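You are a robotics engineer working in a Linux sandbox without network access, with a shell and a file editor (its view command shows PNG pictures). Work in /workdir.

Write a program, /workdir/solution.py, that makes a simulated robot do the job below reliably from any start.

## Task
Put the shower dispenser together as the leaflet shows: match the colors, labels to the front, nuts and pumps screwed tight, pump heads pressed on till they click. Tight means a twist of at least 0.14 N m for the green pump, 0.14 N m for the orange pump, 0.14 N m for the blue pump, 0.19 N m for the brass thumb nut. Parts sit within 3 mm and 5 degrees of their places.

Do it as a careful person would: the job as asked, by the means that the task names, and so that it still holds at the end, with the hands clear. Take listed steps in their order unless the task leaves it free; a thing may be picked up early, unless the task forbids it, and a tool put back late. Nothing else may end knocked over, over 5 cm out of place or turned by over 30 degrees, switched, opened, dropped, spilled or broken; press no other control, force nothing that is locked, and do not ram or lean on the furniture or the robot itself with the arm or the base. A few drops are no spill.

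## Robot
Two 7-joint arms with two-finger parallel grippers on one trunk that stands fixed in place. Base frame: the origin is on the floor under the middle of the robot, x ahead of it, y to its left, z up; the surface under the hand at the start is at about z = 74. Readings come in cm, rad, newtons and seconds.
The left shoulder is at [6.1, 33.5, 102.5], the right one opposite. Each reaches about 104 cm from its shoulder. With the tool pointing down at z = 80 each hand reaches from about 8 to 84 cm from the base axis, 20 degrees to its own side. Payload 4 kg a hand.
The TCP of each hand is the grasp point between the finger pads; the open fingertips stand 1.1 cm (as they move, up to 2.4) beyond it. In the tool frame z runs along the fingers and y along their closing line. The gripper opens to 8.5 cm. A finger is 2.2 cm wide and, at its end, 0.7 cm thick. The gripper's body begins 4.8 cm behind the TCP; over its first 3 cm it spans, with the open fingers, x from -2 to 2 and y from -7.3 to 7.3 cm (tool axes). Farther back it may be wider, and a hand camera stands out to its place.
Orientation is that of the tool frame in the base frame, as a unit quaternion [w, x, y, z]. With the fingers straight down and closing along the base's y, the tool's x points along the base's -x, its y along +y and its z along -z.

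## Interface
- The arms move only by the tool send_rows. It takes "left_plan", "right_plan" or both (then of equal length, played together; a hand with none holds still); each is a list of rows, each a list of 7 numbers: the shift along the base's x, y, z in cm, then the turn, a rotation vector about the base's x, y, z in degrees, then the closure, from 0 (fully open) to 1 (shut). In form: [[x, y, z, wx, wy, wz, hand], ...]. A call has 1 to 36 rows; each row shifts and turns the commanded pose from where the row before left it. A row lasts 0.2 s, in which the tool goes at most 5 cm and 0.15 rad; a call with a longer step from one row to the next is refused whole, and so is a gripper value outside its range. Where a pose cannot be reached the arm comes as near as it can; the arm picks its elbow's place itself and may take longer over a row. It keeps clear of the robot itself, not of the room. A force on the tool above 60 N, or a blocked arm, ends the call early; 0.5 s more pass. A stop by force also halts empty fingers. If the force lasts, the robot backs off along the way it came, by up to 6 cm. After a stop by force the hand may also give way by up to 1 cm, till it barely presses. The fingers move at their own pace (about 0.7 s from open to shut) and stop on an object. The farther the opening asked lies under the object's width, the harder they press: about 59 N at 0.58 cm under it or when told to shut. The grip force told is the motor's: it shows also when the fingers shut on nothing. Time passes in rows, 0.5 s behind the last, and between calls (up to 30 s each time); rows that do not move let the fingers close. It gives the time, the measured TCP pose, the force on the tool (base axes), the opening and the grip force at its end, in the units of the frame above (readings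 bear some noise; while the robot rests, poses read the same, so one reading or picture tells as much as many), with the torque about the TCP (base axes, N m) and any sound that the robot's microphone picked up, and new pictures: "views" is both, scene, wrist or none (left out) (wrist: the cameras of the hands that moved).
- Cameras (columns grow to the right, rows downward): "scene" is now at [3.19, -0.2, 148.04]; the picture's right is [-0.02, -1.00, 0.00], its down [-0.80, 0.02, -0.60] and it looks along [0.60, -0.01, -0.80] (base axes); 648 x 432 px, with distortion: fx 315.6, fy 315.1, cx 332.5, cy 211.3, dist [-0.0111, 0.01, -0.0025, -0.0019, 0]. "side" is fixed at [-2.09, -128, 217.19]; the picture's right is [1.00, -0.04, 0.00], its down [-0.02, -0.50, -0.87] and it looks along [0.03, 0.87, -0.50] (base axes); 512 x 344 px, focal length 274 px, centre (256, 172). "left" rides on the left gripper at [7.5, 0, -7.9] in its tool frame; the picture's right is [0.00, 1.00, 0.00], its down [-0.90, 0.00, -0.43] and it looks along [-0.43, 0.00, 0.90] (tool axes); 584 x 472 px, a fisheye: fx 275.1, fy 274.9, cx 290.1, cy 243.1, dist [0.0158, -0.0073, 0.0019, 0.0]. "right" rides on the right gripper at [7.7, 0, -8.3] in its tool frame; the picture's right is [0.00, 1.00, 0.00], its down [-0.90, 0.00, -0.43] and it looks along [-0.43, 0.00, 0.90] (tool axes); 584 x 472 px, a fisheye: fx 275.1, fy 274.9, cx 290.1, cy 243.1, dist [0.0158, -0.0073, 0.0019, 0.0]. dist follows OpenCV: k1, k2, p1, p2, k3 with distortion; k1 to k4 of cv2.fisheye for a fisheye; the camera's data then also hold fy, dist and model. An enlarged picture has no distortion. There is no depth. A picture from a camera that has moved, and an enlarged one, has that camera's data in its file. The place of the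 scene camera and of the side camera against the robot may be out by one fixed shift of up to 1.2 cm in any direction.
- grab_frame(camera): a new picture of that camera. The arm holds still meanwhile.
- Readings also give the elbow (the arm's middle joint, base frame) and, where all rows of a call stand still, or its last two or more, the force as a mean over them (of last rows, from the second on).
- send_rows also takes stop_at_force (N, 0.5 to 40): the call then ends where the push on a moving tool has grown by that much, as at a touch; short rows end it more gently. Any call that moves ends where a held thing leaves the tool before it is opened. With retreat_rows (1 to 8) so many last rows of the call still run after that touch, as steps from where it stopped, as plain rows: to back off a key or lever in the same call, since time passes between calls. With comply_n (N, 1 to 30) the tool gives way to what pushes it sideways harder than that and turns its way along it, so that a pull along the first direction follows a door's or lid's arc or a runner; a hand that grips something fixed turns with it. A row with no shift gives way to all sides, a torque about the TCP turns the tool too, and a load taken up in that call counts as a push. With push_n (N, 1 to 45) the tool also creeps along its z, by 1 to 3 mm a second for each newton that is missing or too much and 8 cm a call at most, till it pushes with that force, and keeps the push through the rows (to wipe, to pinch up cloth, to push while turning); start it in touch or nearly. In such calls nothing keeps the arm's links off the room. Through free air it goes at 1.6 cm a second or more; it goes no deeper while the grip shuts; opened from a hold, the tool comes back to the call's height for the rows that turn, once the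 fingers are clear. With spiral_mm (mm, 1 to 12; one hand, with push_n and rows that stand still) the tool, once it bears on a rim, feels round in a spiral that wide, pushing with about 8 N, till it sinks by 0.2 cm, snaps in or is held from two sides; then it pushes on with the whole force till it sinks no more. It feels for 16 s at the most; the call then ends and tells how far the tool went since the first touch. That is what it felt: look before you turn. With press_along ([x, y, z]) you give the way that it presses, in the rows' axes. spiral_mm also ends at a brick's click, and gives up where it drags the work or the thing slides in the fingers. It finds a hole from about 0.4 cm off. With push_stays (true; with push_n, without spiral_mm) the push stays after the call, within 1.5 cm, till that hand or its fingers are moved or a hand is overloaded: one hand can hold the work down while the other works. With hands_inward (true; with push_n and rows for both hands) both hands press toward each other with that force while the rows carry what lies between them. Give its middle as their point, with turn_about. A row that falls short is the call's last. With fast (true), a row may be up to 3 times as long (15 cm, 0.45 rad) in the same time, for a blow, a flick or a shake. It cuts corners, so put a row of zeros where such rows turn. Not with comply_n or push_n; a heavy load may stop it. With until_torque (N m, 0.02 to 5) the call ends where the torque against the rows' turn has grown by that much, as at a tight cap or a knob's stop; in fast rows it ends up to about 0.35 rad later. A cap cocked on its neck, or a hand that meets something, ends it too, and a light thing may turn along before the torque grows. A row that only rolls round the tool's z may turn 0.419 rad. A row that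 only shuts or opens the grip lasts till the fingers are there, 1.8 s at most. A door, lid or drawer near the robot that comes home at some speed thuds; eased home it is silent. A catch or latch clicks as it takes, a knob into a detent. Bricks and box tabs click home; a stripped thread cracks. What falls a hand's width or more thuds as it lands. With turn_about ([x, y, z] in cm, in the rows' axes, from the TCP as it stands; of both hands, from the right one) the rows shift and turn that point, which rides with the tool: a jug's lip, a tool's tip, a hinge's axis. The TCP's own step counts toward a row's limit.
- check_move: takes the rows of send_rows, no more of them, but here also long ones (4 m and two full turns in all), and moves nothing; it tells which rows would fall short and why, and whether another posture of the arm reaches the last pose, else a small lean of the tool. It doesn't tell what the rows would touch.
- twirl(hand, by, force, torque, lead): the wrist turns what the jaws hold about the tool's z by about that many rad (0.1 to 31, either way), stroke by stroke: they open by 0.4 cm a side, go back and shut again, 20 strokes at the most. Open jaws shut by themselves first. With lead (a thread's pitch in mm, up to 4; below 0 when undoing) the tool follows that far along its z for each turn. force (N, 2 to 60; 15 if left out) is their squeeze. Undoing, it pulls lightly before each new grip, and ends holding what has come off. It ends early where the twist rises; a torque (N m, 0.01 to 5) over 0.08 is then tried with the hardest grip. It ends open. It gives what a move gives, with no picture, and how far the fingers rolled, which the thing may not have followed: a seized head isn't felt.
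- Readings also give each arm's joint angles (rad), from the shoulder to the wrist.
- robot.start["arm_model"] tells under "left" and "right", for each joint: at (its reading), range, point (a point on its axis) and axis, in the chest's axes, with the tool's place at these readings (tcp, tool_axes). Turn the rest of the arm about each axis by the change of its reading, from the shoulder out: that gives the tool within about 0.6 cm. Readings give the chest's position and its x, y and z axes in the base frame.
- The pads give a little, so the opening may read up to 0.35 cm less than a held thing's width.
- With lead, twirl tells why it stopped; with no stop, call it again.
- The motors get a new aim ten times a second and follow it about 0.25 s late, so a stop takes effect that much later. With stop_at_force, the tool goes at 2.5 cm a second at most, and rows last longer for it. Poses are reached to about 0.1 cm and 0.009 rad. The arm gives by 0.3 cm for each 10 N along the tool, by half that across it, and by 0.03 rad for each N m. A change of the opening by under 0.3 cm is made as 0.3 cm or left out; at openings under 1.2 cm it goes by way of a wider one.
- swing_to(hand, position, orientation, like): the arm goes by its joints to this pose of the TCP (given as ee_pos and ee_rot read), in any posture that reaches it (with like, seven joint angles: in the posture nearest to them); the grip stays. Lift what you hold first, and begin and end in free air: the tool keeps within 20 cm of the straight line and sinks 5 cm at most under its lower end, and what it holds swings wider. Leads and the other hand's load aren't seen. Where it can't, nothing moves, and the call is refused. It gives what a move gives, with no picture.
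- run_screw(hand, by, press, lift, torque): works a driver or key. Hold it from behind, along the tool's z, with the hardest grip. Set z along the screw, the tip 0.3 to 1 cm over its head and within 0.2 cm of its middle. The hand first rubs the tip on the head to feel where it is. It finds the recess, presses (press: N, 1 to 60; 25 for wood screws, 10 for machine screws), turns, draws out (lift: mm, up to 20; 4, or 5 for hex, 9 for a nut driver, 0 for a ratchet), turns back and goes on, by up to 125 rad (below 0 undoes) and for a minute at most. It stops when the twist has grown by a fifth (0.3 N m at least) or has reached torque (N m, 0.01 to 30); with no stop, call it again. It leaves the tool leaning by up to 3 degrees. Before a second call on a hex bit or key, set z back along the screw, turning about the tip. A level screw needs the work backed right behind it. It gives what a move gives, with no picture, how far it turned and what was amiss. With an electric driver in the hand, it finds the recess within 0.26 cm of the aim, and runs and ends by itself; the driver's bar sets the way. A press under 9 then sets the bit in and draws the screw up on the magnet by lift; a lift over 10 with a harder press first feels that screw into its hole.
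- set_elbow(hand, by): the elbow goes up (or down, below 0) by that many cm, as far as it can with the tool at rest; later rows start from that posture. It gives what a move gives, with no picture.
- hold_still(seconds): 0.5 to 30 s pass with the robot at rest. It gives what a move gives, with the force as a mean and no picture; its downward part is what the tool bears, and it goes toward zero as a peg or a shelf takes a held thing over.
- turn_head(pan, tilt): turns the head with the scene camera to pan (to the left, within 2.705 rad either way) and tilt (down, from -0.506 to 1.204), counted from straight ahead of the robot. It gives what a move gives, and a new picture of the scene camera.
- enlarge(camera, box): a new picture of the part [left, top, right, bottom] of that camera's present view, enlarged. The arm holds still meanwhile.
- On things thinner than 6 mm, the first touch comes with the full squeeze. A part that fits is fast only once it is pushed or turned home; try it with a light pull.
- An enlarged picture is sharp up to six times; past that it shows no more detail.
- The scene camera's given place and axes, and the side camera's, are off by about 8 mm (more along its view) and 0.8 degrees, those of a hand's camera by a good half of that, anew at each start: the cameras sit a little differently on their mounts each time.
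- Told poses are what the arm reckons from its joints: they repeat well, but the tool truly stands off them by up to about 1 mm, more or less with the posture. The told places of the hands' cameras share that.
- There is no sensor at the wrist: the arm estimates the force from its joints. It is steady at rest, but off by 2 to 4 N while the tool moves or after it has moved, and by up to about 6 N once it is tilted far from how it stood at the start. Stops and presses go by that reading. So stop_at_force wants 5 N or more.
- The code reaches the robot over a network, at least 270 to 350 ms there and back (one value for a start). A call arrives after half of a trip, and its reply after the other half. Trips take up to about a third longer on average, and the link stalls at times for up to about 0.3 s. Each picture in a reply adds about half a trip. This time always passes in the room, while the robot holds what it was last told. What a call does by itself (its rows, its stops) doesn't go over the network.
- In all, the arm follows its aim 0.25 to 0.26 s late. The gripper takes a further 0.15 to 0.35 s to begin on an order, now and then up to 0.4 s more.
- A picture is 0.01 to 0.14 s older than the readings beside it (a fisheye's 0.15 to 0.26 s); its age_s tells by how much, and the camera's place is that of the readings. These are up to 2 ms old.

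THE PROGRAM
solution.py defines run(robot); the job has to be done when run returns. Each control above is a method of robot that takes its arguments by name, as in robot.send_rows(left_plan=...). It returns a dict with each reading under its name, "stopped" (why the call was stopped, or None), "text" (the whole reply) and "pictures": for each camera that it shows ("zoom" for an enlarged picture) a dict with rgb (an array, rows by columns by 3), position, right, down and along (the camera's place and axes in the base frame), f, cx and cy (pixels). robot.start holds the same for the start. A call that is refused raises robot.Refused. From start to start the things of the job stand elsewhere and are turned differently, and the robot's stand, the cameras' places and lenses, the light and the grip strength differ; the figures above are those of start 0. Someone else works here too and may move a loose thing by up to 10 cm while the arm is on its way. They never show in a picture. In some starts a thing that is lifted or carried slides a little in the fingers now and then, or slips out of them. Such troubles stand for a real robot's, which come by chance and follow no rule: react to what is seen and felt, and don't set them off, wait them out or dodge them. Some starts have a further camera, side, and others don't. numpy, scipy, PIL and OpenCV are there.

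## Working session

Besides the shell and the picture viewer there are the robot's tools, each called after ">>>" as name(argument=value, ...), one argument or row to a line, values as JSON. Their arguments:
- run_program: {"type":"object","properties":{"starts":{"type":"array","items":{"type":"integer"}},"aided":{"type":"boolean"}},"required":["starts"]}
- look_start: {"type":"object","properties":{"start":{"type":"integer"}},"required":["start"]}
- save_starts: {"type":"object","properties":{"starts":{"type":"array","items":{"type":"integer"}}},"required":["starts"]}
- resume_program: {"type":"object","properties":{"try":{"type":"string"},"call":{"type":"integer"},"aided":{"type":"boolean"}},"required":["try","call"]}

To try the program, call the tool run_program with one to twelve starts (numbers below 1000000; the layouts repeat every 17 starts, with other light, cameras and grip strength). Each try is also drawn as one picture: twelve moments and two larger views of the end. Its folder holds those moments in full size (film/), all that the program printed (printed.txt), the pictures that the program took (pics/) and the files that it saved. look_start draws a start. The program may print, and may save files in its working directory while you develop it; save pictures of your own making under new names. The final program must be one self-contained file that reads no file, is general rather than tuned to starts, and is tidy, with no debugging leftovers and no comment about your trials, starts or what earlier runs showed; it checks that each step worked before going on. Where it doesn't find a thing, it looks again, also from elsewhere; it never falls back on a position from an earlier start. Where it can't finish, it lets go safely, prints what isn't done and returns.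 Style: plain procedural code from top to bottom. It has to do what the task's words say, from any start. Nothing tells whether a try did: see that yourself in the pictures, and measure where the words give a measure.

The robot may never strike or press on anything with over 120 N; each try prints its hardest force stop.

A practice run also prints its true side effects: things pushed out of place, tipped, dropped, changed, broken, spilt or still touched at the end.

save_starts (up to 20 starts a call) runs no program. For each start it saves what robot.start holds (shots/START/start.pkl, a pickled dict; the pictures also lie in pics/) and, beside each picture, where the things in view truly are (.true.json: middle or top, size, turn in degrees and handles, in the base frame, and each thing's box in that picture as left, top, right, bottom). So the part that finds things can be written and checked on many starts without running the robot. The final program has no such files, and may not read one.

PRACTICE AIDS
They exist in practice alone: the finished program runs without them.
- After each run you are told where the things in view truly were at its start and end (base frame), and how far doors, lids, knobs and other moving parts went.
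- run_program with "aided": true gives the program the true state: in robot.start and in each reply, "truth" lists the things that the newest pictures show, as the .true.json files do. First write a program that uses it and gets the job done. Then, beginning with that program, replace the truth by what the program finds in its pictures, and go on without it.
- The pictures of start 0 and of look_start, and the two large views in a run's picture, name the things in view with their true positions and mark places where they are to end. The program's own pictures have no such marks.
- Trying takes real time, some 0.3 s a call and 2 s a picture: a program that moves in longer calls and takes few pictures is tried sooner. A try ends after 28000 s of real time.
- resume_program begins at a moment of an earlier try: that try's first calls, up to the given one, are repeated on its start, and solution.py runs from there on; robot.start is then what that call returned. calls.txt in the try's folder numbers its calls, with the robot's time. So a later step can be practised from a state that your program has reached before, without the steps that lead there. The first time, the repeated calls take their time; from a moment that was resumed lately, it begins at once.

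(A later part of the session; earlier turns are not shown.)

View /workdir/pics/A.png

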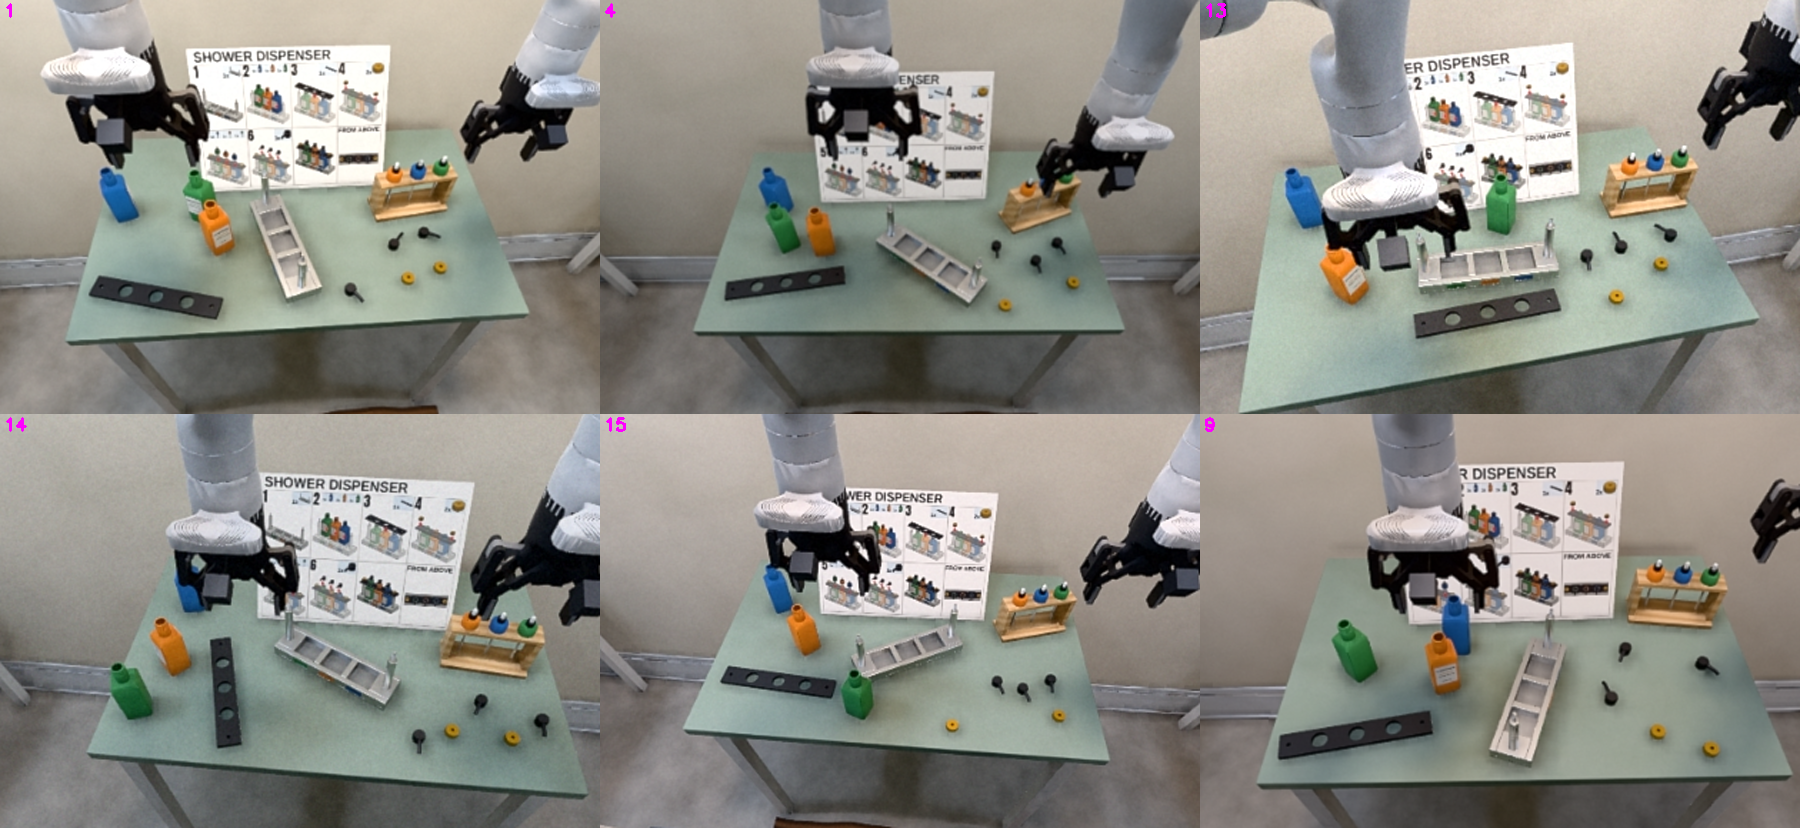

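```bash
cd /workdir; grep -v "err" runs/008_start0/log.txt | cut -c1-235 | sed 's/send_rows r //; s/real [0-9]* //' | head -90; tail -30 t3.py
```

```text
1 {'n': 2, 'sum': [-1.39, -5.05, 1.52, -0.55, 0.16, -0.17]} t 242.3 p [55.98, 9.94, 94.99] yaw 73.17 lean 0.16 F [0.4, 0.7, 1.0] T [-0.15, -0.04, -0.16] gap 8.51 0.0 j7 -2.532  
2 {'n': 36, 'sum': [2.85, -17.2, -5.85, 0.0, -0.0, 267.0]} t 250.4 p [58.82, -7.37, 89.21] yaw -20.04 lean 0.23 F [0.9, 2.4, -0.1] T [-0.26, 0.12, -0.09] gap 8.51 0.1 j7 1.95  
3 {'n': 1, 'sum': [0.0, 0.0, 0.0, 0.0, 0.0, 0.0]} t 252.8 p [58.81, -7.17, 89.31] yaw -20.04 lean 0.49 F [3.5, 4.4, -0.3] T [-0.14, 0.23, -0.17] gap 2.56 15.9 j7 1.946  
4 {'n': 32, 'sum': [0.0, 0.0, -0.08, 0.0, 0.0, 0.0]} t 265.1 p [58.86, -7.21, 89.04] yaw -19.92 lean 0.57 F [3.0, 4.6, 2.7] T [-0.31, 0.13, -0.05] gap 2.59 20.9 j7 1.829  
5 {'n': 32, 'sum': [0.0, 0.0, -0.08, 0.0, 0.0, 0.0]} t 276.5 p [58.87, -7.22, 88.89] yaw -19.92 lean 0.36 F [3.7, 4.9, 0.5] T [-0.26, 0.01, -0.26] gap 2.56 16.3 j7 1.829  
6 {'n': 32, 'sum': [0.0, 0.0, -0.08, 0.0, 0.0, 0.0]} t 288.3 p [58.81, -7.18, 88.86] yaw -20.17 lean 0.34 F [-0.4, 5.6, 1.5] T [-0.34, -0.04, -0.16] gap 2.56 21.2 j7 1.812  
[('dispenser', [58.2, 4.0, 80.6], 93.0, 0, [74.0, 87.2]), ('brass thu', [58.8, -7.2, 87.1], 100.0, 0, [86.3, 87.8]), ('brass thu', [57.6, 15.2, 87.2], 30.0, 0, [86.4, 87.9])]
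8 twirl r {'hand': 'right', 'by': 31, 'force': 15, 'torque': 0.25, 'lead': 1.0} t 349.3 p [58.78, -7.2, 88.7] yaw 117.58 lean 0.32 F [0.3, 2.2, 2.1] T [-0.41, 0.23, -0.14] gap 3.89 0.1 j7 -1.48 STOP the twist at the wrist rose
      {'fingers rolled': 14.155, 'strokes': 6}
[('dispenser', [58.2, 4.0, 80.6], 93.0, 0, [74.0, 87.2]), ('green pum', [67.9, -37.6, 82.1], -92.0, 0, [76.2, 88.1]), ('orange pu', [68.2, -27.2, 82.1], -92.0, 0, [76.2, 88.1]), ('blue pump', [68.0, -32.4, 82.1], -92.0, 0, [76.2, 88.1]
10 {'n': 2, 'sum': [0.0, 0.0, 6.0, 0.0, 0.0, 0.0]} t 351.1 p [58.86, -7.22, 94.74] yaw 117.58 lean 0.26 F [-2.0, 1.4, 0.0] T [-0.32, -0.26, -0.24] gap 3.89 0.0 j7 -1.485  
11 {'n': 22, 'sum': [9.12, -30.4, -2.7, 0.24, -0.0, 150.42]} t 356.4 p [67.91, -37.63, 91.97] yaw -91.94 lean 0.11 F [0.3, 2.2, 0.1] T [-0.25, -0.07, -0.04] gap 4.55 0.1 j7 1.442  
12 send_rows l {'n': 9, 'sum': [12.63, -22.8, -14.96, 0.0, -0.0, 0.16]} t 359.9 p [57.55, 15.28, 92.97] yaw 89.84 lean 0.0 F [-1.2, 1.7, -0.9] T [-0.32, -0.31, -0.06] gap 3.6 0.0 j7 1.115  
13 send_rows l {'n': 3, 'sum': [0.0, 0.0, -3.9, 0.0, 0.0, 0.0]} t 361.3 p [57.51, 15.27, 89.1] yaw 89.84 lean 0.0 F [-0.7, -0.2, -0.8] T [0.05, -0.11, -0.15] gap 3.6 0.1 j7 1.103  
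14 twirl l {'hand': 'left', 'by': 31, 'force': 15, 'torque': 0.25, 'lead': 1.0} t 424.1 p [57.57, 15.13, 88.92] yaw -29.91 lean 0.99 F [-0.9, -0.2, -0.8] T [0.11, -0.16, -0.01] gap 3.83 0.0 j7 2.859  
      {'fingers rolled': 14.661, 'strokes': 6}
[('dispenser', [58.2, 4.0, 80.6], 93.0, 0, [74.0, 87.2]), ('green pum', [67.9, -37.6, 82.1], -92.0, 0, [76.2, 88.1]), ('orange pu', [68.2, -27.2, 82.1], -92.0, 0, [76.2, 88.1]), ('blue pump', [68.0, -32.4, 82.1], -92.0, 0, [76.2, 88.1]
16 twirl l {'hand': 'left', 'by': 31, 'force': 15, 'torque': 0.25, 'lead': 1.0} t 465.1 p [57.6, 15.1, 88.82] yaw 75.46 lean 0.8 F [-0.9, 1.9, 0.0] T [-0.18, -0.2, -0.14] gap 3.89 0.0 j7 1.257 STOP the twist at the wrist rose 
      {'fingers rolled': 5.166, 'strokes': 4}
[('dispenser', [58.2, 4.0, 80.6], 93.0, 0, [74.0, 87.2]), ('green pum', [67.9, -37.6, 82.1], -92.0, 0, [76.2, 88.1]), ('orange pu', [68.2, -27.2, 82.1], -92.0, 0, [76.2, 88.1]), ('blue pump', [68.0, -32.4, 82.1], -92.0, 0, [76.2, 88.1]
18 send_rows l {'n': 8, 'sum': [0.0, 0.0, 0.0, 0.0, 0.0, 172.02]} t 469.0 p [57.55, 15.13, 88.94] yaw -112.43 lean 0.81 F [0.1, 1.5, -0.4] T [-0.19, -0.08, -0.13] gap 3.89 0.1 j7 -0.927  
19 send_rows l {'n': 1, 'sum': [0.0, 0.0, 0.0, 0.0, 0.0, -10.0]} t 470.0 p [57.57, 15.14, 88.77] yaw -122.61 lean 0.7 F [-0.8, 1.3, -0.1] T [-0.14, -0.15, -0.16] gap 3.89 0.1 j7 -0.773  
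20 send_rows l {'n': 1, 'sum': [0.0, 0.0, 0.0, 0.0, 0.0, 0.0]} t 471.7 p [57.58, 15.1, 88.8] yaw -122.61 lean 0.69 F [-0.8, 1.5, -0.2] T [-0.23, -0.45, -0.22] gap 2.52 58.0 j7 -0.773  
21 send_rows l {'n': 4, 'sum': [0.0, 0.0, 0.0, 0.0, 0.0, -3.0]} t 473.3 p [57.58, 15.11, 88.8] yaw -124.97 lean 0.69 F [-0.4, 1.4, -0.1] T [-0.23, -0.24, 0.0] gap 2.48 58.3 j7 -0.735  
22 send_rows l {'n': 4, 'sum': [0.0, 0.0, 0.0, 0.0, 0.0, -3.0]} t 474.9 p [57.58, 15.1, 88.8] yaw -127.64 lean 0.81 F [-2.3, 1.7, -0.1] T [-0.35, -0.47, 0.34] gap 2.48 58.8 j7 -0.698  
23 send_rows l {'n': 4, 'sum': [0.0, 0.0, 0.0, 0.0, 0.0, -3.0]} t 476.6 p [57.59, 15.12, 88.79] yaw -130.31 lean 0.7 F [0.6, 1.6, -0.4] T [-0.3, 0.09, 0.15] gap 2.48 58.7 j7 -0.656  
24 send_rows l {'n': 4, 'sum': [0.0, 0.0, 0.0, 0.0, 0.0, -3.0]} t 478.2 p [57.6, 15.13, 88.79] yaw -133.59 lean 0.81 F [-0.9, 0.0, -0.5] T [0.13, -0.05, 0.43] gap 2.52 58.5 j7 -0.606  
25 send_rows l {'n': 4, 'sum': [0.0, 0.0, 0.0, 0.0, 0.0, -3.0]} t 479.9 p [57.6, 15.13, 88.79] yaw -136.31 lean 0.7 F [-0.2, 0.2, -0.6] T [0.0, 0.07, 0.32] gap 2.52 58.6 j7 -0.565  
26 send_rows l {'n': 4, 'sum': [0.0, 0.0, 0.0, 0.0, 0.0, -3.0]} t 481.5 p [57.61, 15.14, 88.78] yaw -139.61 lean 0.7 F [0.6, 1.2, -0.1] T [-0.29, 0.04, 0.27] gap 2.56 58.2 j7 -0.515  
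27 send_rows l {'n': 4, 'sum': [0.0, 0.0, 0.0, 0.0, 0.0, -5.0]} t 483.2 p [57.61, 15.15, 88.8] yaw -144.83 lean 0.72 F [-0.2, -0.4, -0.6] T [-0.15, -0.12, 0.16] gap 2.56 58.9 j7 -0.438  
28 send_rows l {'n': 4, 'sum': [0.0, 0.0, 0.0, 0.0, 0.0, -5.0]} t 484.8 p [57.62, 15.15, 88.79] yaw -149.87 lean 0.58 F [-0.3, 0.6, 0.5] T [-0.13, -0.27, 0.26] gap 2.59 59.0 j7 -0.349  
29 send_rows l {'n': 4, 'sum': [0.0, 0.0, 0.0, 0.0, 0.0, -10.0]} t 486.4 p [57.53, 15.11, 88.78] yaw -160.55 lean 0.98 F [-3.5, 0.7, 1.3] T [-0.01, -0.26, 0.03] gap 2.56 58.6 j7 -0.192  
30 send_rows l {'n': 4, 'sum': [0.0, 0.0, 0.0, 0.0, 0.0, -10.0]} t 488.1 p [57.58, 15.13, 88.78] yaw -169.79 lean 0.83 F [-1.4, 1.8, -0.4] T [-0.17, -0.37, 0.16] gap 2.48 58.8 j7 -0.052  
31 send_rows l {'n': 4, 'sum': [0.0, 0.0, 0.0, 0.0, 0.0, -20.0]} t 489.7 p [57.53, 15.13, 88.77] yaw 169.67 lean 1.02 F [-3.6, 1.5, -0.4] T [-0.05, -0.22, 0.06] gap 2.59 58.3 j7 0.265  
32 send_rows l {'n': 1, 'sum': [0.0, 0.0, 0.0, 0.0, 0.0, 0.0]} t 491.2 p [57.59, 15.12, 88.83] yaw 169.56 lean 0.67 F [-0.1, 1.4, -1.2] T [-0.1, -0.03, -0.09] gap 4.25 0.0 j7 0.269  
[('dispenser', [58.2, 4.0, 80.6], 93.0, 0, [74.0, 87.2]), ('green pum', [67.9, -37.6, 82.1], -92.0, 0, [76.2, 88.1]), ('orange pu', [68.2, -27.2, 82.1], -92.0, 0, [76.2, 88.1]), ('blue pump', [68.0, -32.4, 82.1], -92.0, 0, [76.2, 88.1]
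34 send_rows l {'n': 2, 'sum': [0.0, 0.0, 8.0, 0.0, 0.0, 0.0]} t 492.9 p [57.54, 15.1, 96.89] yaw 169.56 lean 0.73 F [-1.3, 1.3, -1.5] T [-0.14, -0.19, -0.12] gap 4.25 0.1 j7 0.202  
36 send_rows l {'n': 11, 'sum': [-12.6, 22.9, 11.18, -0.74, -0.03, -79.48]} t 496.5 p [44.95, 38.02, 108.06] yaw 89.84 lean 0.32 F [-1.0, 1.0, -0.6] T [-0.2, -0.19, -0.01] gap 4.25 0.2 j7 1.852  
37 {'n': 4, 'sum': [0.0, 0.0, -0.3, 0.0, 0.0, 0.0]} t 498.1 p [67.96, -37.62, 91.71] yaw -91.94 lean 0.11 F [-0.6, 1.6, 1.3] T [-0.25, -0.1, -0.01] gap 4.55 0.0 j7 1.442  
38 {'n': 3, 'sum': [0.0, 0.0, -5.0, -0.0, -0.0, 0.0]} t 499.6 p [67.95, -37.64, 86.72] yaw -91.94 lean 0.11 F [0.4, 1.6, 0.3] T [-0.43, 0.14, -0.16] gap 4.55 0.1 j7 1.426  
39 {'n': 1, 'sum': [0.0, 0.0, 0.0, 0.0, 0.0, 0.0]} t 501.7 p [67.92, -37.61, 86.71] yaw -91.94 lean 0.11 F [0.3, 1.9, 0.0] T [-0.46, 0.12, -0.16] gap 3.2 58.7 j7 1.426  
40 {'n': 3, 'sum': [0.0, 0.0, 9.0, 0.0, 0.0, 0.0]} t 503.1 p [67.94, -37.54, 95.71] yaw -91.94 lean 0.11 F [0.5, 2.3, -0.7] T [-0.58, 0.09, -0.01] gap 3.2 58.6 j7 1.459  
41 {'n': 12, 'sum': [-9.38, 35.41, 3.6, 0.0, 0.0, 82.0]} t 506.5 p [58.57, -2.12, 99.28] yaw -10.21 lean 0.0 F [-0.2, 2.4, -0.3] T [-0.35, -0.13, -0.02] gap 3.2 58.4 j7 2.192  
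43 {'n': 6, 'sum': [0.0, 0.0, -8.1, 0.0, -0.0, 0.0]} t 509.1 p [58.58, -2.2, 91.2] yaw -10.33 lean 0.11 F [0.5, 2.0, 2.1] T [-0.28, 0.08, -0.05] gap 3.2 58.4 j7 2.131  
44 {'stop_at_force': 6, 'n': 6, 'sum': [0.0, 0.0, -2.6, 0.0, 0.0, 0.0]} t 510.9 p [58.59, -2.15, 90.02] yaw -10.33 lean 0.11 F [0.0, 2.6, 3.0] T [-0.53, 0.1, 0.03] gap 3.2 58.1 j7 2.126 STOP stopped in row 5 (right 
[('green pum', [58.6, -2.2, 85.5], -10.0, 0, [79.5, 91.4]), ('orange pu', [68.2, -27.2, 82.1], -92.0, 0, [76.2, 88.1]), ('blue pump', [68.0, -32.4, 82.1], -92.0, 0, [76.2, 88.1])]
46 twirl r {'hand': 'right', 'by': 6.283, 'force': 15, 'torque': 0.2, 'lead': 3.0} t 534.8 p [58.51, -2.23, 89.78] yaw 169.79 lean 0.41 F [0.5, 1.4, 0.8] T [-0.18, 0.14, -0.06] gap 4.75 0.0 j7 -0.686  
      {'fingers rolled': 6.283, 'strokes': 3}
[('dispenser', [58.2, 4.0, 80.6], 93.0, 0, [74.0, 87.2]), ('green pum', [58.5, -2.2, 85.2], -10.0, 0, [79.2, 91.1]), ('orange pu', [68.2, -27.2, 82.1], -92.0, 0, [76.2, 88.1]), ('blue pump', [68.0, -32.4, 82.1], -92.0, 0, [76.2, 88.1])
48 twirl r {'hand': 'right', 'by': 31, 'force': 15, 'torque': 0.2, 'lead': 3.0} t 606.2 p [58.45, -2.24, 89.42] yaw 170.13 lean 1.08 F [0.6, 1.8, -0.1] T [-0.37, 0.01, -0.07] gap 4.75 0.0 j7 -0.67 STOP the twist at the wrist r
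      {'fingers rolled': 12.095, 'strokes': 7}
[('dispenser', [58.2, 4.0, 80.6], 93.0, 0, [74.0, 87.2]), ('green pum', [58.6, -2.2, 84.5], -8.0, 0, [78.6, 90.5]), ('orange pu', [68.2, -27.2, 82.1], -92.0, 0, [76.2, 88.1]), ('blue pump', [68.0, -32.4, 82.1], -92.0, 0, [76.2, 88.1]),
50 {'n': 7, 'sum': [0.0, 0.0, 0.0, 0.0, 0.0, 138.39]} t 609.6 p [58.41, -2.17, 89.4] yaw -51.44 lean 0.98 F [-0.6, 1.2, 1.2] T [-0.28, -0.19, 0.0] gap 4.75 0.1 j7 1.267  
51 {'n': 1, 'sum': [0.0, 0.0, 0.0, 0.0, 0.0, -10.0]} t 610.6 p [58.41, -2.22, 89.39] yaw -62.01 lean 1.2 F [0.9, 2.4, 3.0] T [-0.4, -0.01, -0.05] gap 4.75 0.1 j7 1.1  
52 {'n': 1, 'sum': [0.0, 0.0, 0.0, 0.0, 0.0, 0.0]} t 612.2 p [58.43, -2.22, 89.42] yaw -61.85 lean 1.09 F [0.7, 2.6, 3.1] T [-0.42, -0.03, -0.05] gap 3.2 58.6 j7 1.101  
53 {'n': 4, 'sum': [0.0, 0.0, 0.0, 0.0, 0.0, -3.0]} t 613.9 p [58.43, -2.24, 89.43] yaw -64.52 lean 0.94 F [-0.1, 3.1, 2.3] T [-0.38, -0.12, 0.04] gap 3.2 58.8 j7 1.061  
54 {'n': 4, 'sum': [0.0, 0.0, 0.0, 0.0, 0.0, -3.0]} t 615.5 p [58.44, -2.2, 89.43] yaw -66.17 lean 0.8 F [0.8, 3.0, 1.5] T [-0.28, -0.11, 0.81] gap 3.2 58.9 j7 1.035  
55 {'n': 4, 'sum': [0.0, 0.0, 0.0, 0.0, 0.0, -3.0]} t 617.2 p [58.47, -2.22, 89.43] yaw -69.38 lean 0.87 F [2.1, 3.0, 1.7] T [-0.44, 0.04, 0.67] gap 3.2 58.4 j7 0.983  
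56 {'n': 4, 'sum': [0.0, 0.0, 0.0, 0.0, 0.0, -3.0]} t 618.8 p [58.47, -2.23, 89.43] yaw -72.43 lean 0.58 F [0.1, 3.7, 1.5] T [-0.05, -0.12, 0.46] gap 3.2 58.9 j7 0.937  
57 {'n': 4, 'sum': [0.0, 0.0, 0.0, 0.0, 0.0, -3.0]} t 620.4 p [58.48, -2.2, 89.43] yaw -75.78 lean 0.8 F [1.5, 4.0, 1.0] T [-0.4, 0.08, 0.36] gap 3.2 58.4 j7 0.885  
58 {'n': 4, 'sum': [0.0, 0.0, 0.0, 0.0, 0.0, -3.0]} t 622.1 p [58.48, -2.26, 89.42] yaw -79.13 lean 0.83 F [0.4, 4.9, 0.5] T [-0.26, -0.06, 0.23] gap 3.17 58.3 j7 0.833  
59 {'n': 4, 'sum': [0.0, 0.0, 0.0, 0.0, 0.0, -5.0]} t 623.7 p [58.48, -2.22, 89.43] yaw -84.09 lean 0.8 F [1.1, 3.4, 3.7] T [-0.41, -0.04, 0.01] gap 3.11 58.8 j7 0.754  
60 {'n': 4, 'sum': [0.0, 0.0, 0.0, 0.0, 0.0, -5.0]} t 625.4 p [58.46, -2.22, 89.43] yaw -88.06 lean 0.62 F [1.7, 3.9, 1.3] T [-0.21, 0.04, 0.66] gap 3.11 58.0 j7 0.689  
61 {'n': 4, 'sum': [0.0, 0.0, 0.0, 0.0, 0.0, -10.0]} t 627.0 p [58.49, -2.27, 89.41] yaw -98.44 lean 0.98 F [-0.9, 2.5, 0.7] T [-0.39, -0.33, 0.61] gap 3.2 58.9 j7 0.525  
62 {'n': 4, 'sum': [0.0, 0.0, 0.0, 0.0, 0.0, -10.0]} t 628.7 p [58.46, -2.23, 89.4] yaw -109.12 lean 0.83 F [-0.2, 2.0, 2.8] T [-0.3, -0.05, 0.28] gap 3.17 58.8 j7 0.354  
63 {'n': 4, 'sum': [0.0, 0.0, 0.0, 0.0, 0.0, -20.0]} t 631.0 p [58.43, -2.27, 89.4] yaw -128.56 lean 1.13 F [0.3, 2.1, 0.8] T [-0.31, -0.03, 0.5] gap 3.2 58.7 j7 0.042  
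64 {'n': 1, 'sum': [0.0, 0.0, 0.0, 0.0, 0.0, 0.0]} t 633.2 p [58.44, -2.27, 89.4] yaw -129.59 lean 1.02 F [-0.1, 1.5, 0.8] T [-0.24, 0.08, -0.15] gap 4.16 0.0 j7 0.026  
[('dispenser', [58.2, 4.0, 80.6], 93.0, 0, [74.0, 87.2]), ('green pum', [58.5, -2.2, 84.5], -12.0, 0, [78.6, 90.5]), ('orange pu', [68.2, -27.2, 82.1], -92.0, 0, [76.2, 88.1]), ('blue pump', [68.0, -32.4, 82.1], -92.0, 0, [76.2, 88.1])
66 {'n': 2, 'sum': [0.0, 0.0, 6.0, 0.0, 0.0, 0.0]} t 635.2 p [58.43, -2.19, 95.45] yaw -129.59 lean 1.02 F [1.3, 3.0, 1.2] T [-0.45, 0.11, 0.01] gap 4.16 0.0 j7 0.066  
67 {'n': 9, 'sum': [9.75, -24.96, -3.72, 0.3, -1.02, 37.48]} t 637.8 p [68.16, -27.2, 91.69] yaw -92.27 lean 0.23 F [-0.4, 2.9, 1.4] T [-0.37, -0.04, -0.1] gap 4.55 0.0 j7 1.096  
68 {'n': 3, 'sum': [0.0, 0.0, -5.0, 0.0, 0.0, -0.0]} t 639.2 p [68.19, -27.24, 86.63] yaw -92.43 lean 0.26 F [-0.8, 1.3, 2.9] T [-0.18, -0.15, -0.28] gap 4.55 0.1 j7 1.058  
69 {'n': 1, 'sum': [0.0, 0.0, 0.0, 0.0, 0.0, 0.0]} t 641.2 p [68.19, -27.24, 86.67] yaw -92.43 lean 0.23 F [-0.8, 1.1, 2.7] T [-0.16, -0.15, -0.28] gap 3.2 58.8 j7 1.058  
70 {'n': 3, 'sum': [0.0, 0.0, 9.0, 0.0, -0.0, 0.0]} t 642.8 p [68.17, -27.16, 95.7] yaw -92.27 lean 0.34 F [-0.2, 2.4, 0.1] T [-0.45, -0.09, -0.1] gap 3.2 58.6 j7 1.126  
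71 {'n': 12, 'sum': [-10.0, 31.2, 3.6, 0.0, 0.0, 82.0]} t 646.2 p [58.15, 4.05, 99.3] yaw -10.33 lean 0.23 F [-0.3, 2.3, 0.8] T [-0.35, -0.02, -0.12] gap 3.2 59.1 j7 2.054  
73 {'n': 6, 'sum': [0.0, 0.0, -8.1, 0.0, 0.0, 0.0]} t 648.8 p [58.12, 3.93, 91.18] yaw -10.44 lean 0.11 F [0.8, 3.6, 1.1] T [-0.54, -0.02, -0.08] gap 3.2 58.5 j7 1.962  
74 {'stop_at_force': 6, 'n': 6, 'sum': [0.0, 0.0, -2.6, 0.0, 0.0, 0.0]} t 650.4 p [58.12, 4.09, 90.61] yaw -10.44 lean 0.23 F [0.0, 1.9, 2.6] T [-0.3, -0.03, -0.09] gap 3.2 59.0 j7 1.958 STOP stopped in row 4 (right
[('green pum', [58.5, -2.2, 84.5], -12.0, 0, [78.6, 90.5]), ('orange pu', [58.1, 4.1, 86.1], -10.0, 0, [80.2, 92.1]), ('blue pump', [68.0, -32.4, 82.1], -92.0, 0, [76.2, 88.1])]
76 twirl r {'hand': 'right', 'by': 31, 'force': 15, 'torque': 0.2, 'lead': 3.0} t 718.0 p [58.19, 3.99, 89.92] yaw 59.59 lean 0.41 F [-0.4, 2.4, 1.0] T [-0.33, 0.0, 0.0] gap 4.75 0.1 j7 -2.55  
      {'fingers rolled': 17.628, 'strokes': 6}
[('dispenser', [58.2, 4.0, 80.6], 93.0, 0, [74.0, 87.2]), ('green pum', [58.5, -2.2, 84.5], -12.0, 0, [78.6, 90.5]), ('orange pu', [58.2, 4.0, 84.9], 61.0, 0, [78.9, 90.8]), ('blue pump', [68.0, -32.4, 82.1], -92.0, 0, [76.2, 88.1]), (
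78 twirl r {'hand': 'right', 'by': 31, 'force': 15, 'torque': 0.2, 'lead': 3.0} t 760.7 p [58.17, 4.01, 89.71] yaw 120.92 lean 0.83 F [-1.2, 2.8, 0.8] T [-0.56, -0.2, 0.08] gap 4.75 0.0 j7 -1.562 STOP the twist at the wrist ro
      {'fingers rolled': 5.969, 'strokes': 4}
[('dispenser', [58.2, 4.0, 80.6], 93.0, 0, [74.0, 87.2]), ('green pum', [58.5, -2.2, 84.5], -12.0, 0, [78.6, 90.5]), ('orange pu', [58.2, 4.0, 84.5], 62.0, 0, [78.6, 90.5]), ('blue pump', [68.0, -32.4, 82.1], -92.0, 0, [76.2, 88.1]), (
80 {'n': 2, 'sum': [0.0, 0.0, 6.0, 0.0, 0.0, 0.0]} t 762.5 p [58.18, 3.97, 95.75] yaw 120.92 lean 0.83 F [-1.1, 2.2, 2.1] T [-0.45, -0.19, -0.04] gap 4.75 0.0 j7 -1.573  
81 {'n': 22, 'sum': [9.83, -36.41, -4.01, -0.61, -0.11, 147.08]} t 767.7 p [68.1, -32.47, 91.69] yaw -92.11 lean 0.11 F [-0.1, 2.1, 2.3] T [-0.52, -0.13, 0.02] gap 4.75 0.1 j7 1.391  
82 {'n': 3, 'sum': [0.0, 0.0, -5.0, 0.0, -0.0, 0.0]} t 769.2 p [68.14, -32.49, 86.73] yaw -92.19 lean 0.11 F [0.1, 1.3, 3.0] T [-0.17, 0.02, 0.02] gap 4.75 0.1 j7 1.375  
83 {'n': 1, 'sum': [0.0, 0.0, 0.0, 0.0, 0.0, 0.0]} t 770.8 p [68.12, -32.47, 86.7] yaw -91.78 lean 0.11 F [1.4, 1.2, 2.0] T [-0.14, 0.18, -0.03] gap 3.2 58.6 j7 1.381  
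84 {'n': 3, 'sum': [0.0, 0.0, 9.0, 0.0, -0.0, 0.0]} t 772.3 p [68.02, -32.45, 95.67] yaw -91.7 lean 0.11 F [-0.4, 1.8, 0.9] T [-0.16, -0.13, -0.12] gap 3.2 58.9 j7 1.408  
85 {'n': 12, 'sum': [-10.48, 42.3, 3.59, -0.04, -2.29, 82.0]} t 775.6 p [57.64, 9.9, 99.32] yaw -9.87 lean 2.59 F [-0.6, 0.1, -0.1] T [-0.01, -0.03, -0.06] gap 3.2 58.9 j7 2.147  
87 {'n': 7, 'sum': [0.35, 0.29, -8.09, -1.6, 1.92, 0.0]} t 778.4 p [57.98, 10.13, 91.23] yaw -9.98 lean 0.41 F [-0.3, 2.0, 1.5] T [-0.49, -0.03, -0.02] gap 3.2 58.9 j7 2.119  
    h='right'
    move(h,raised(state['aim'][h],0)@pose((0,0,0)),tool_pose((56,10,95),73)); travel(h,tool_pose((58.85,-7.2,89.15),-20),95)
    # own strokes
    set_grip(h,2.3); g0,g1=closure(2.3),closure(3.3)
    for i in range(3):
        send(h,[[0,0,-0.007,0,0,-23,g0]]*12+[[0,0,0,0,0,0,g1]]*4+[[0,0,0,0,0,23,g1]]*12+[[0,0,0,0,0,0,g0]]*4)
    shot(h,'strokes'); tell('nut','holder')
    tw(h,1.0,0.25)
    move(h,raised(state['aim'][h],6)); state['grip'][h]=closure(4.6)
    travel(h,tool_pose((67.9,-37.6,92),-92),98)
    h='left'; state['grip'][h]=closure(3.6)
    travel(h,tool_pose((57.6,15.2,93),90)); move(h,tool_pose((57.6,15.2,89.1),90),step=1.5)
    tw(h,1.0,0.25)
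    curve(h,[3,3,3,3,3,3,5,5,10,10,20])
    move(h,raised(state['aim'][h],8)); shot(h,'after',(130,30,450,350)); ho=find('holder')[0]; H=pose((*ho['centre'][:2],74),ho['yaw'])
    travel(h,tool_pose((45,38,108),90))
    h='right'
    for k,xy in enumerate([(67.9,-37.6),(68.2,-27.2),(68.0,-32.4)]):
        state['grip'][h]=closure(4.6)
        G=tool_pose((*xy,86.7),-92); P=tool_pose(apply(H,(6.2*(k-1),0,14+2.7)),-10)
        travel(h,raised(G,5),97); move(h,G,step=2); set_grip(h,0); move(h,raised(G,9),step=3)
        A=leaned(h,raised(P,8.6),10.5)
        move(h,at_height(G,100),A,unwind=1); shot(h,'pump_over',(130,130,450,450))
        move(h,leaned(h,raised(P,6),8),leaned(h,raised(P,3),5),raised(P,0.5),step=1.5)
        move(h,raised(state['aim'][h],-2.6),step=0.5,stop_at_force=6); shot(h,'pump_down'); tell('pump')
        if k==0: tw(h,3.0,0.2,1,6.283)
        tw(h,3.0,0.2)
        if k==0: curve(h,[3,3,3,3,3,3,5,5,10,10,20])
        move(h,leaned(h,raised(state['aim'][h],6)))
        ho=find('holder')[0]; H=pose((*ho['centre'][:2],74),ho['yaw'])
```

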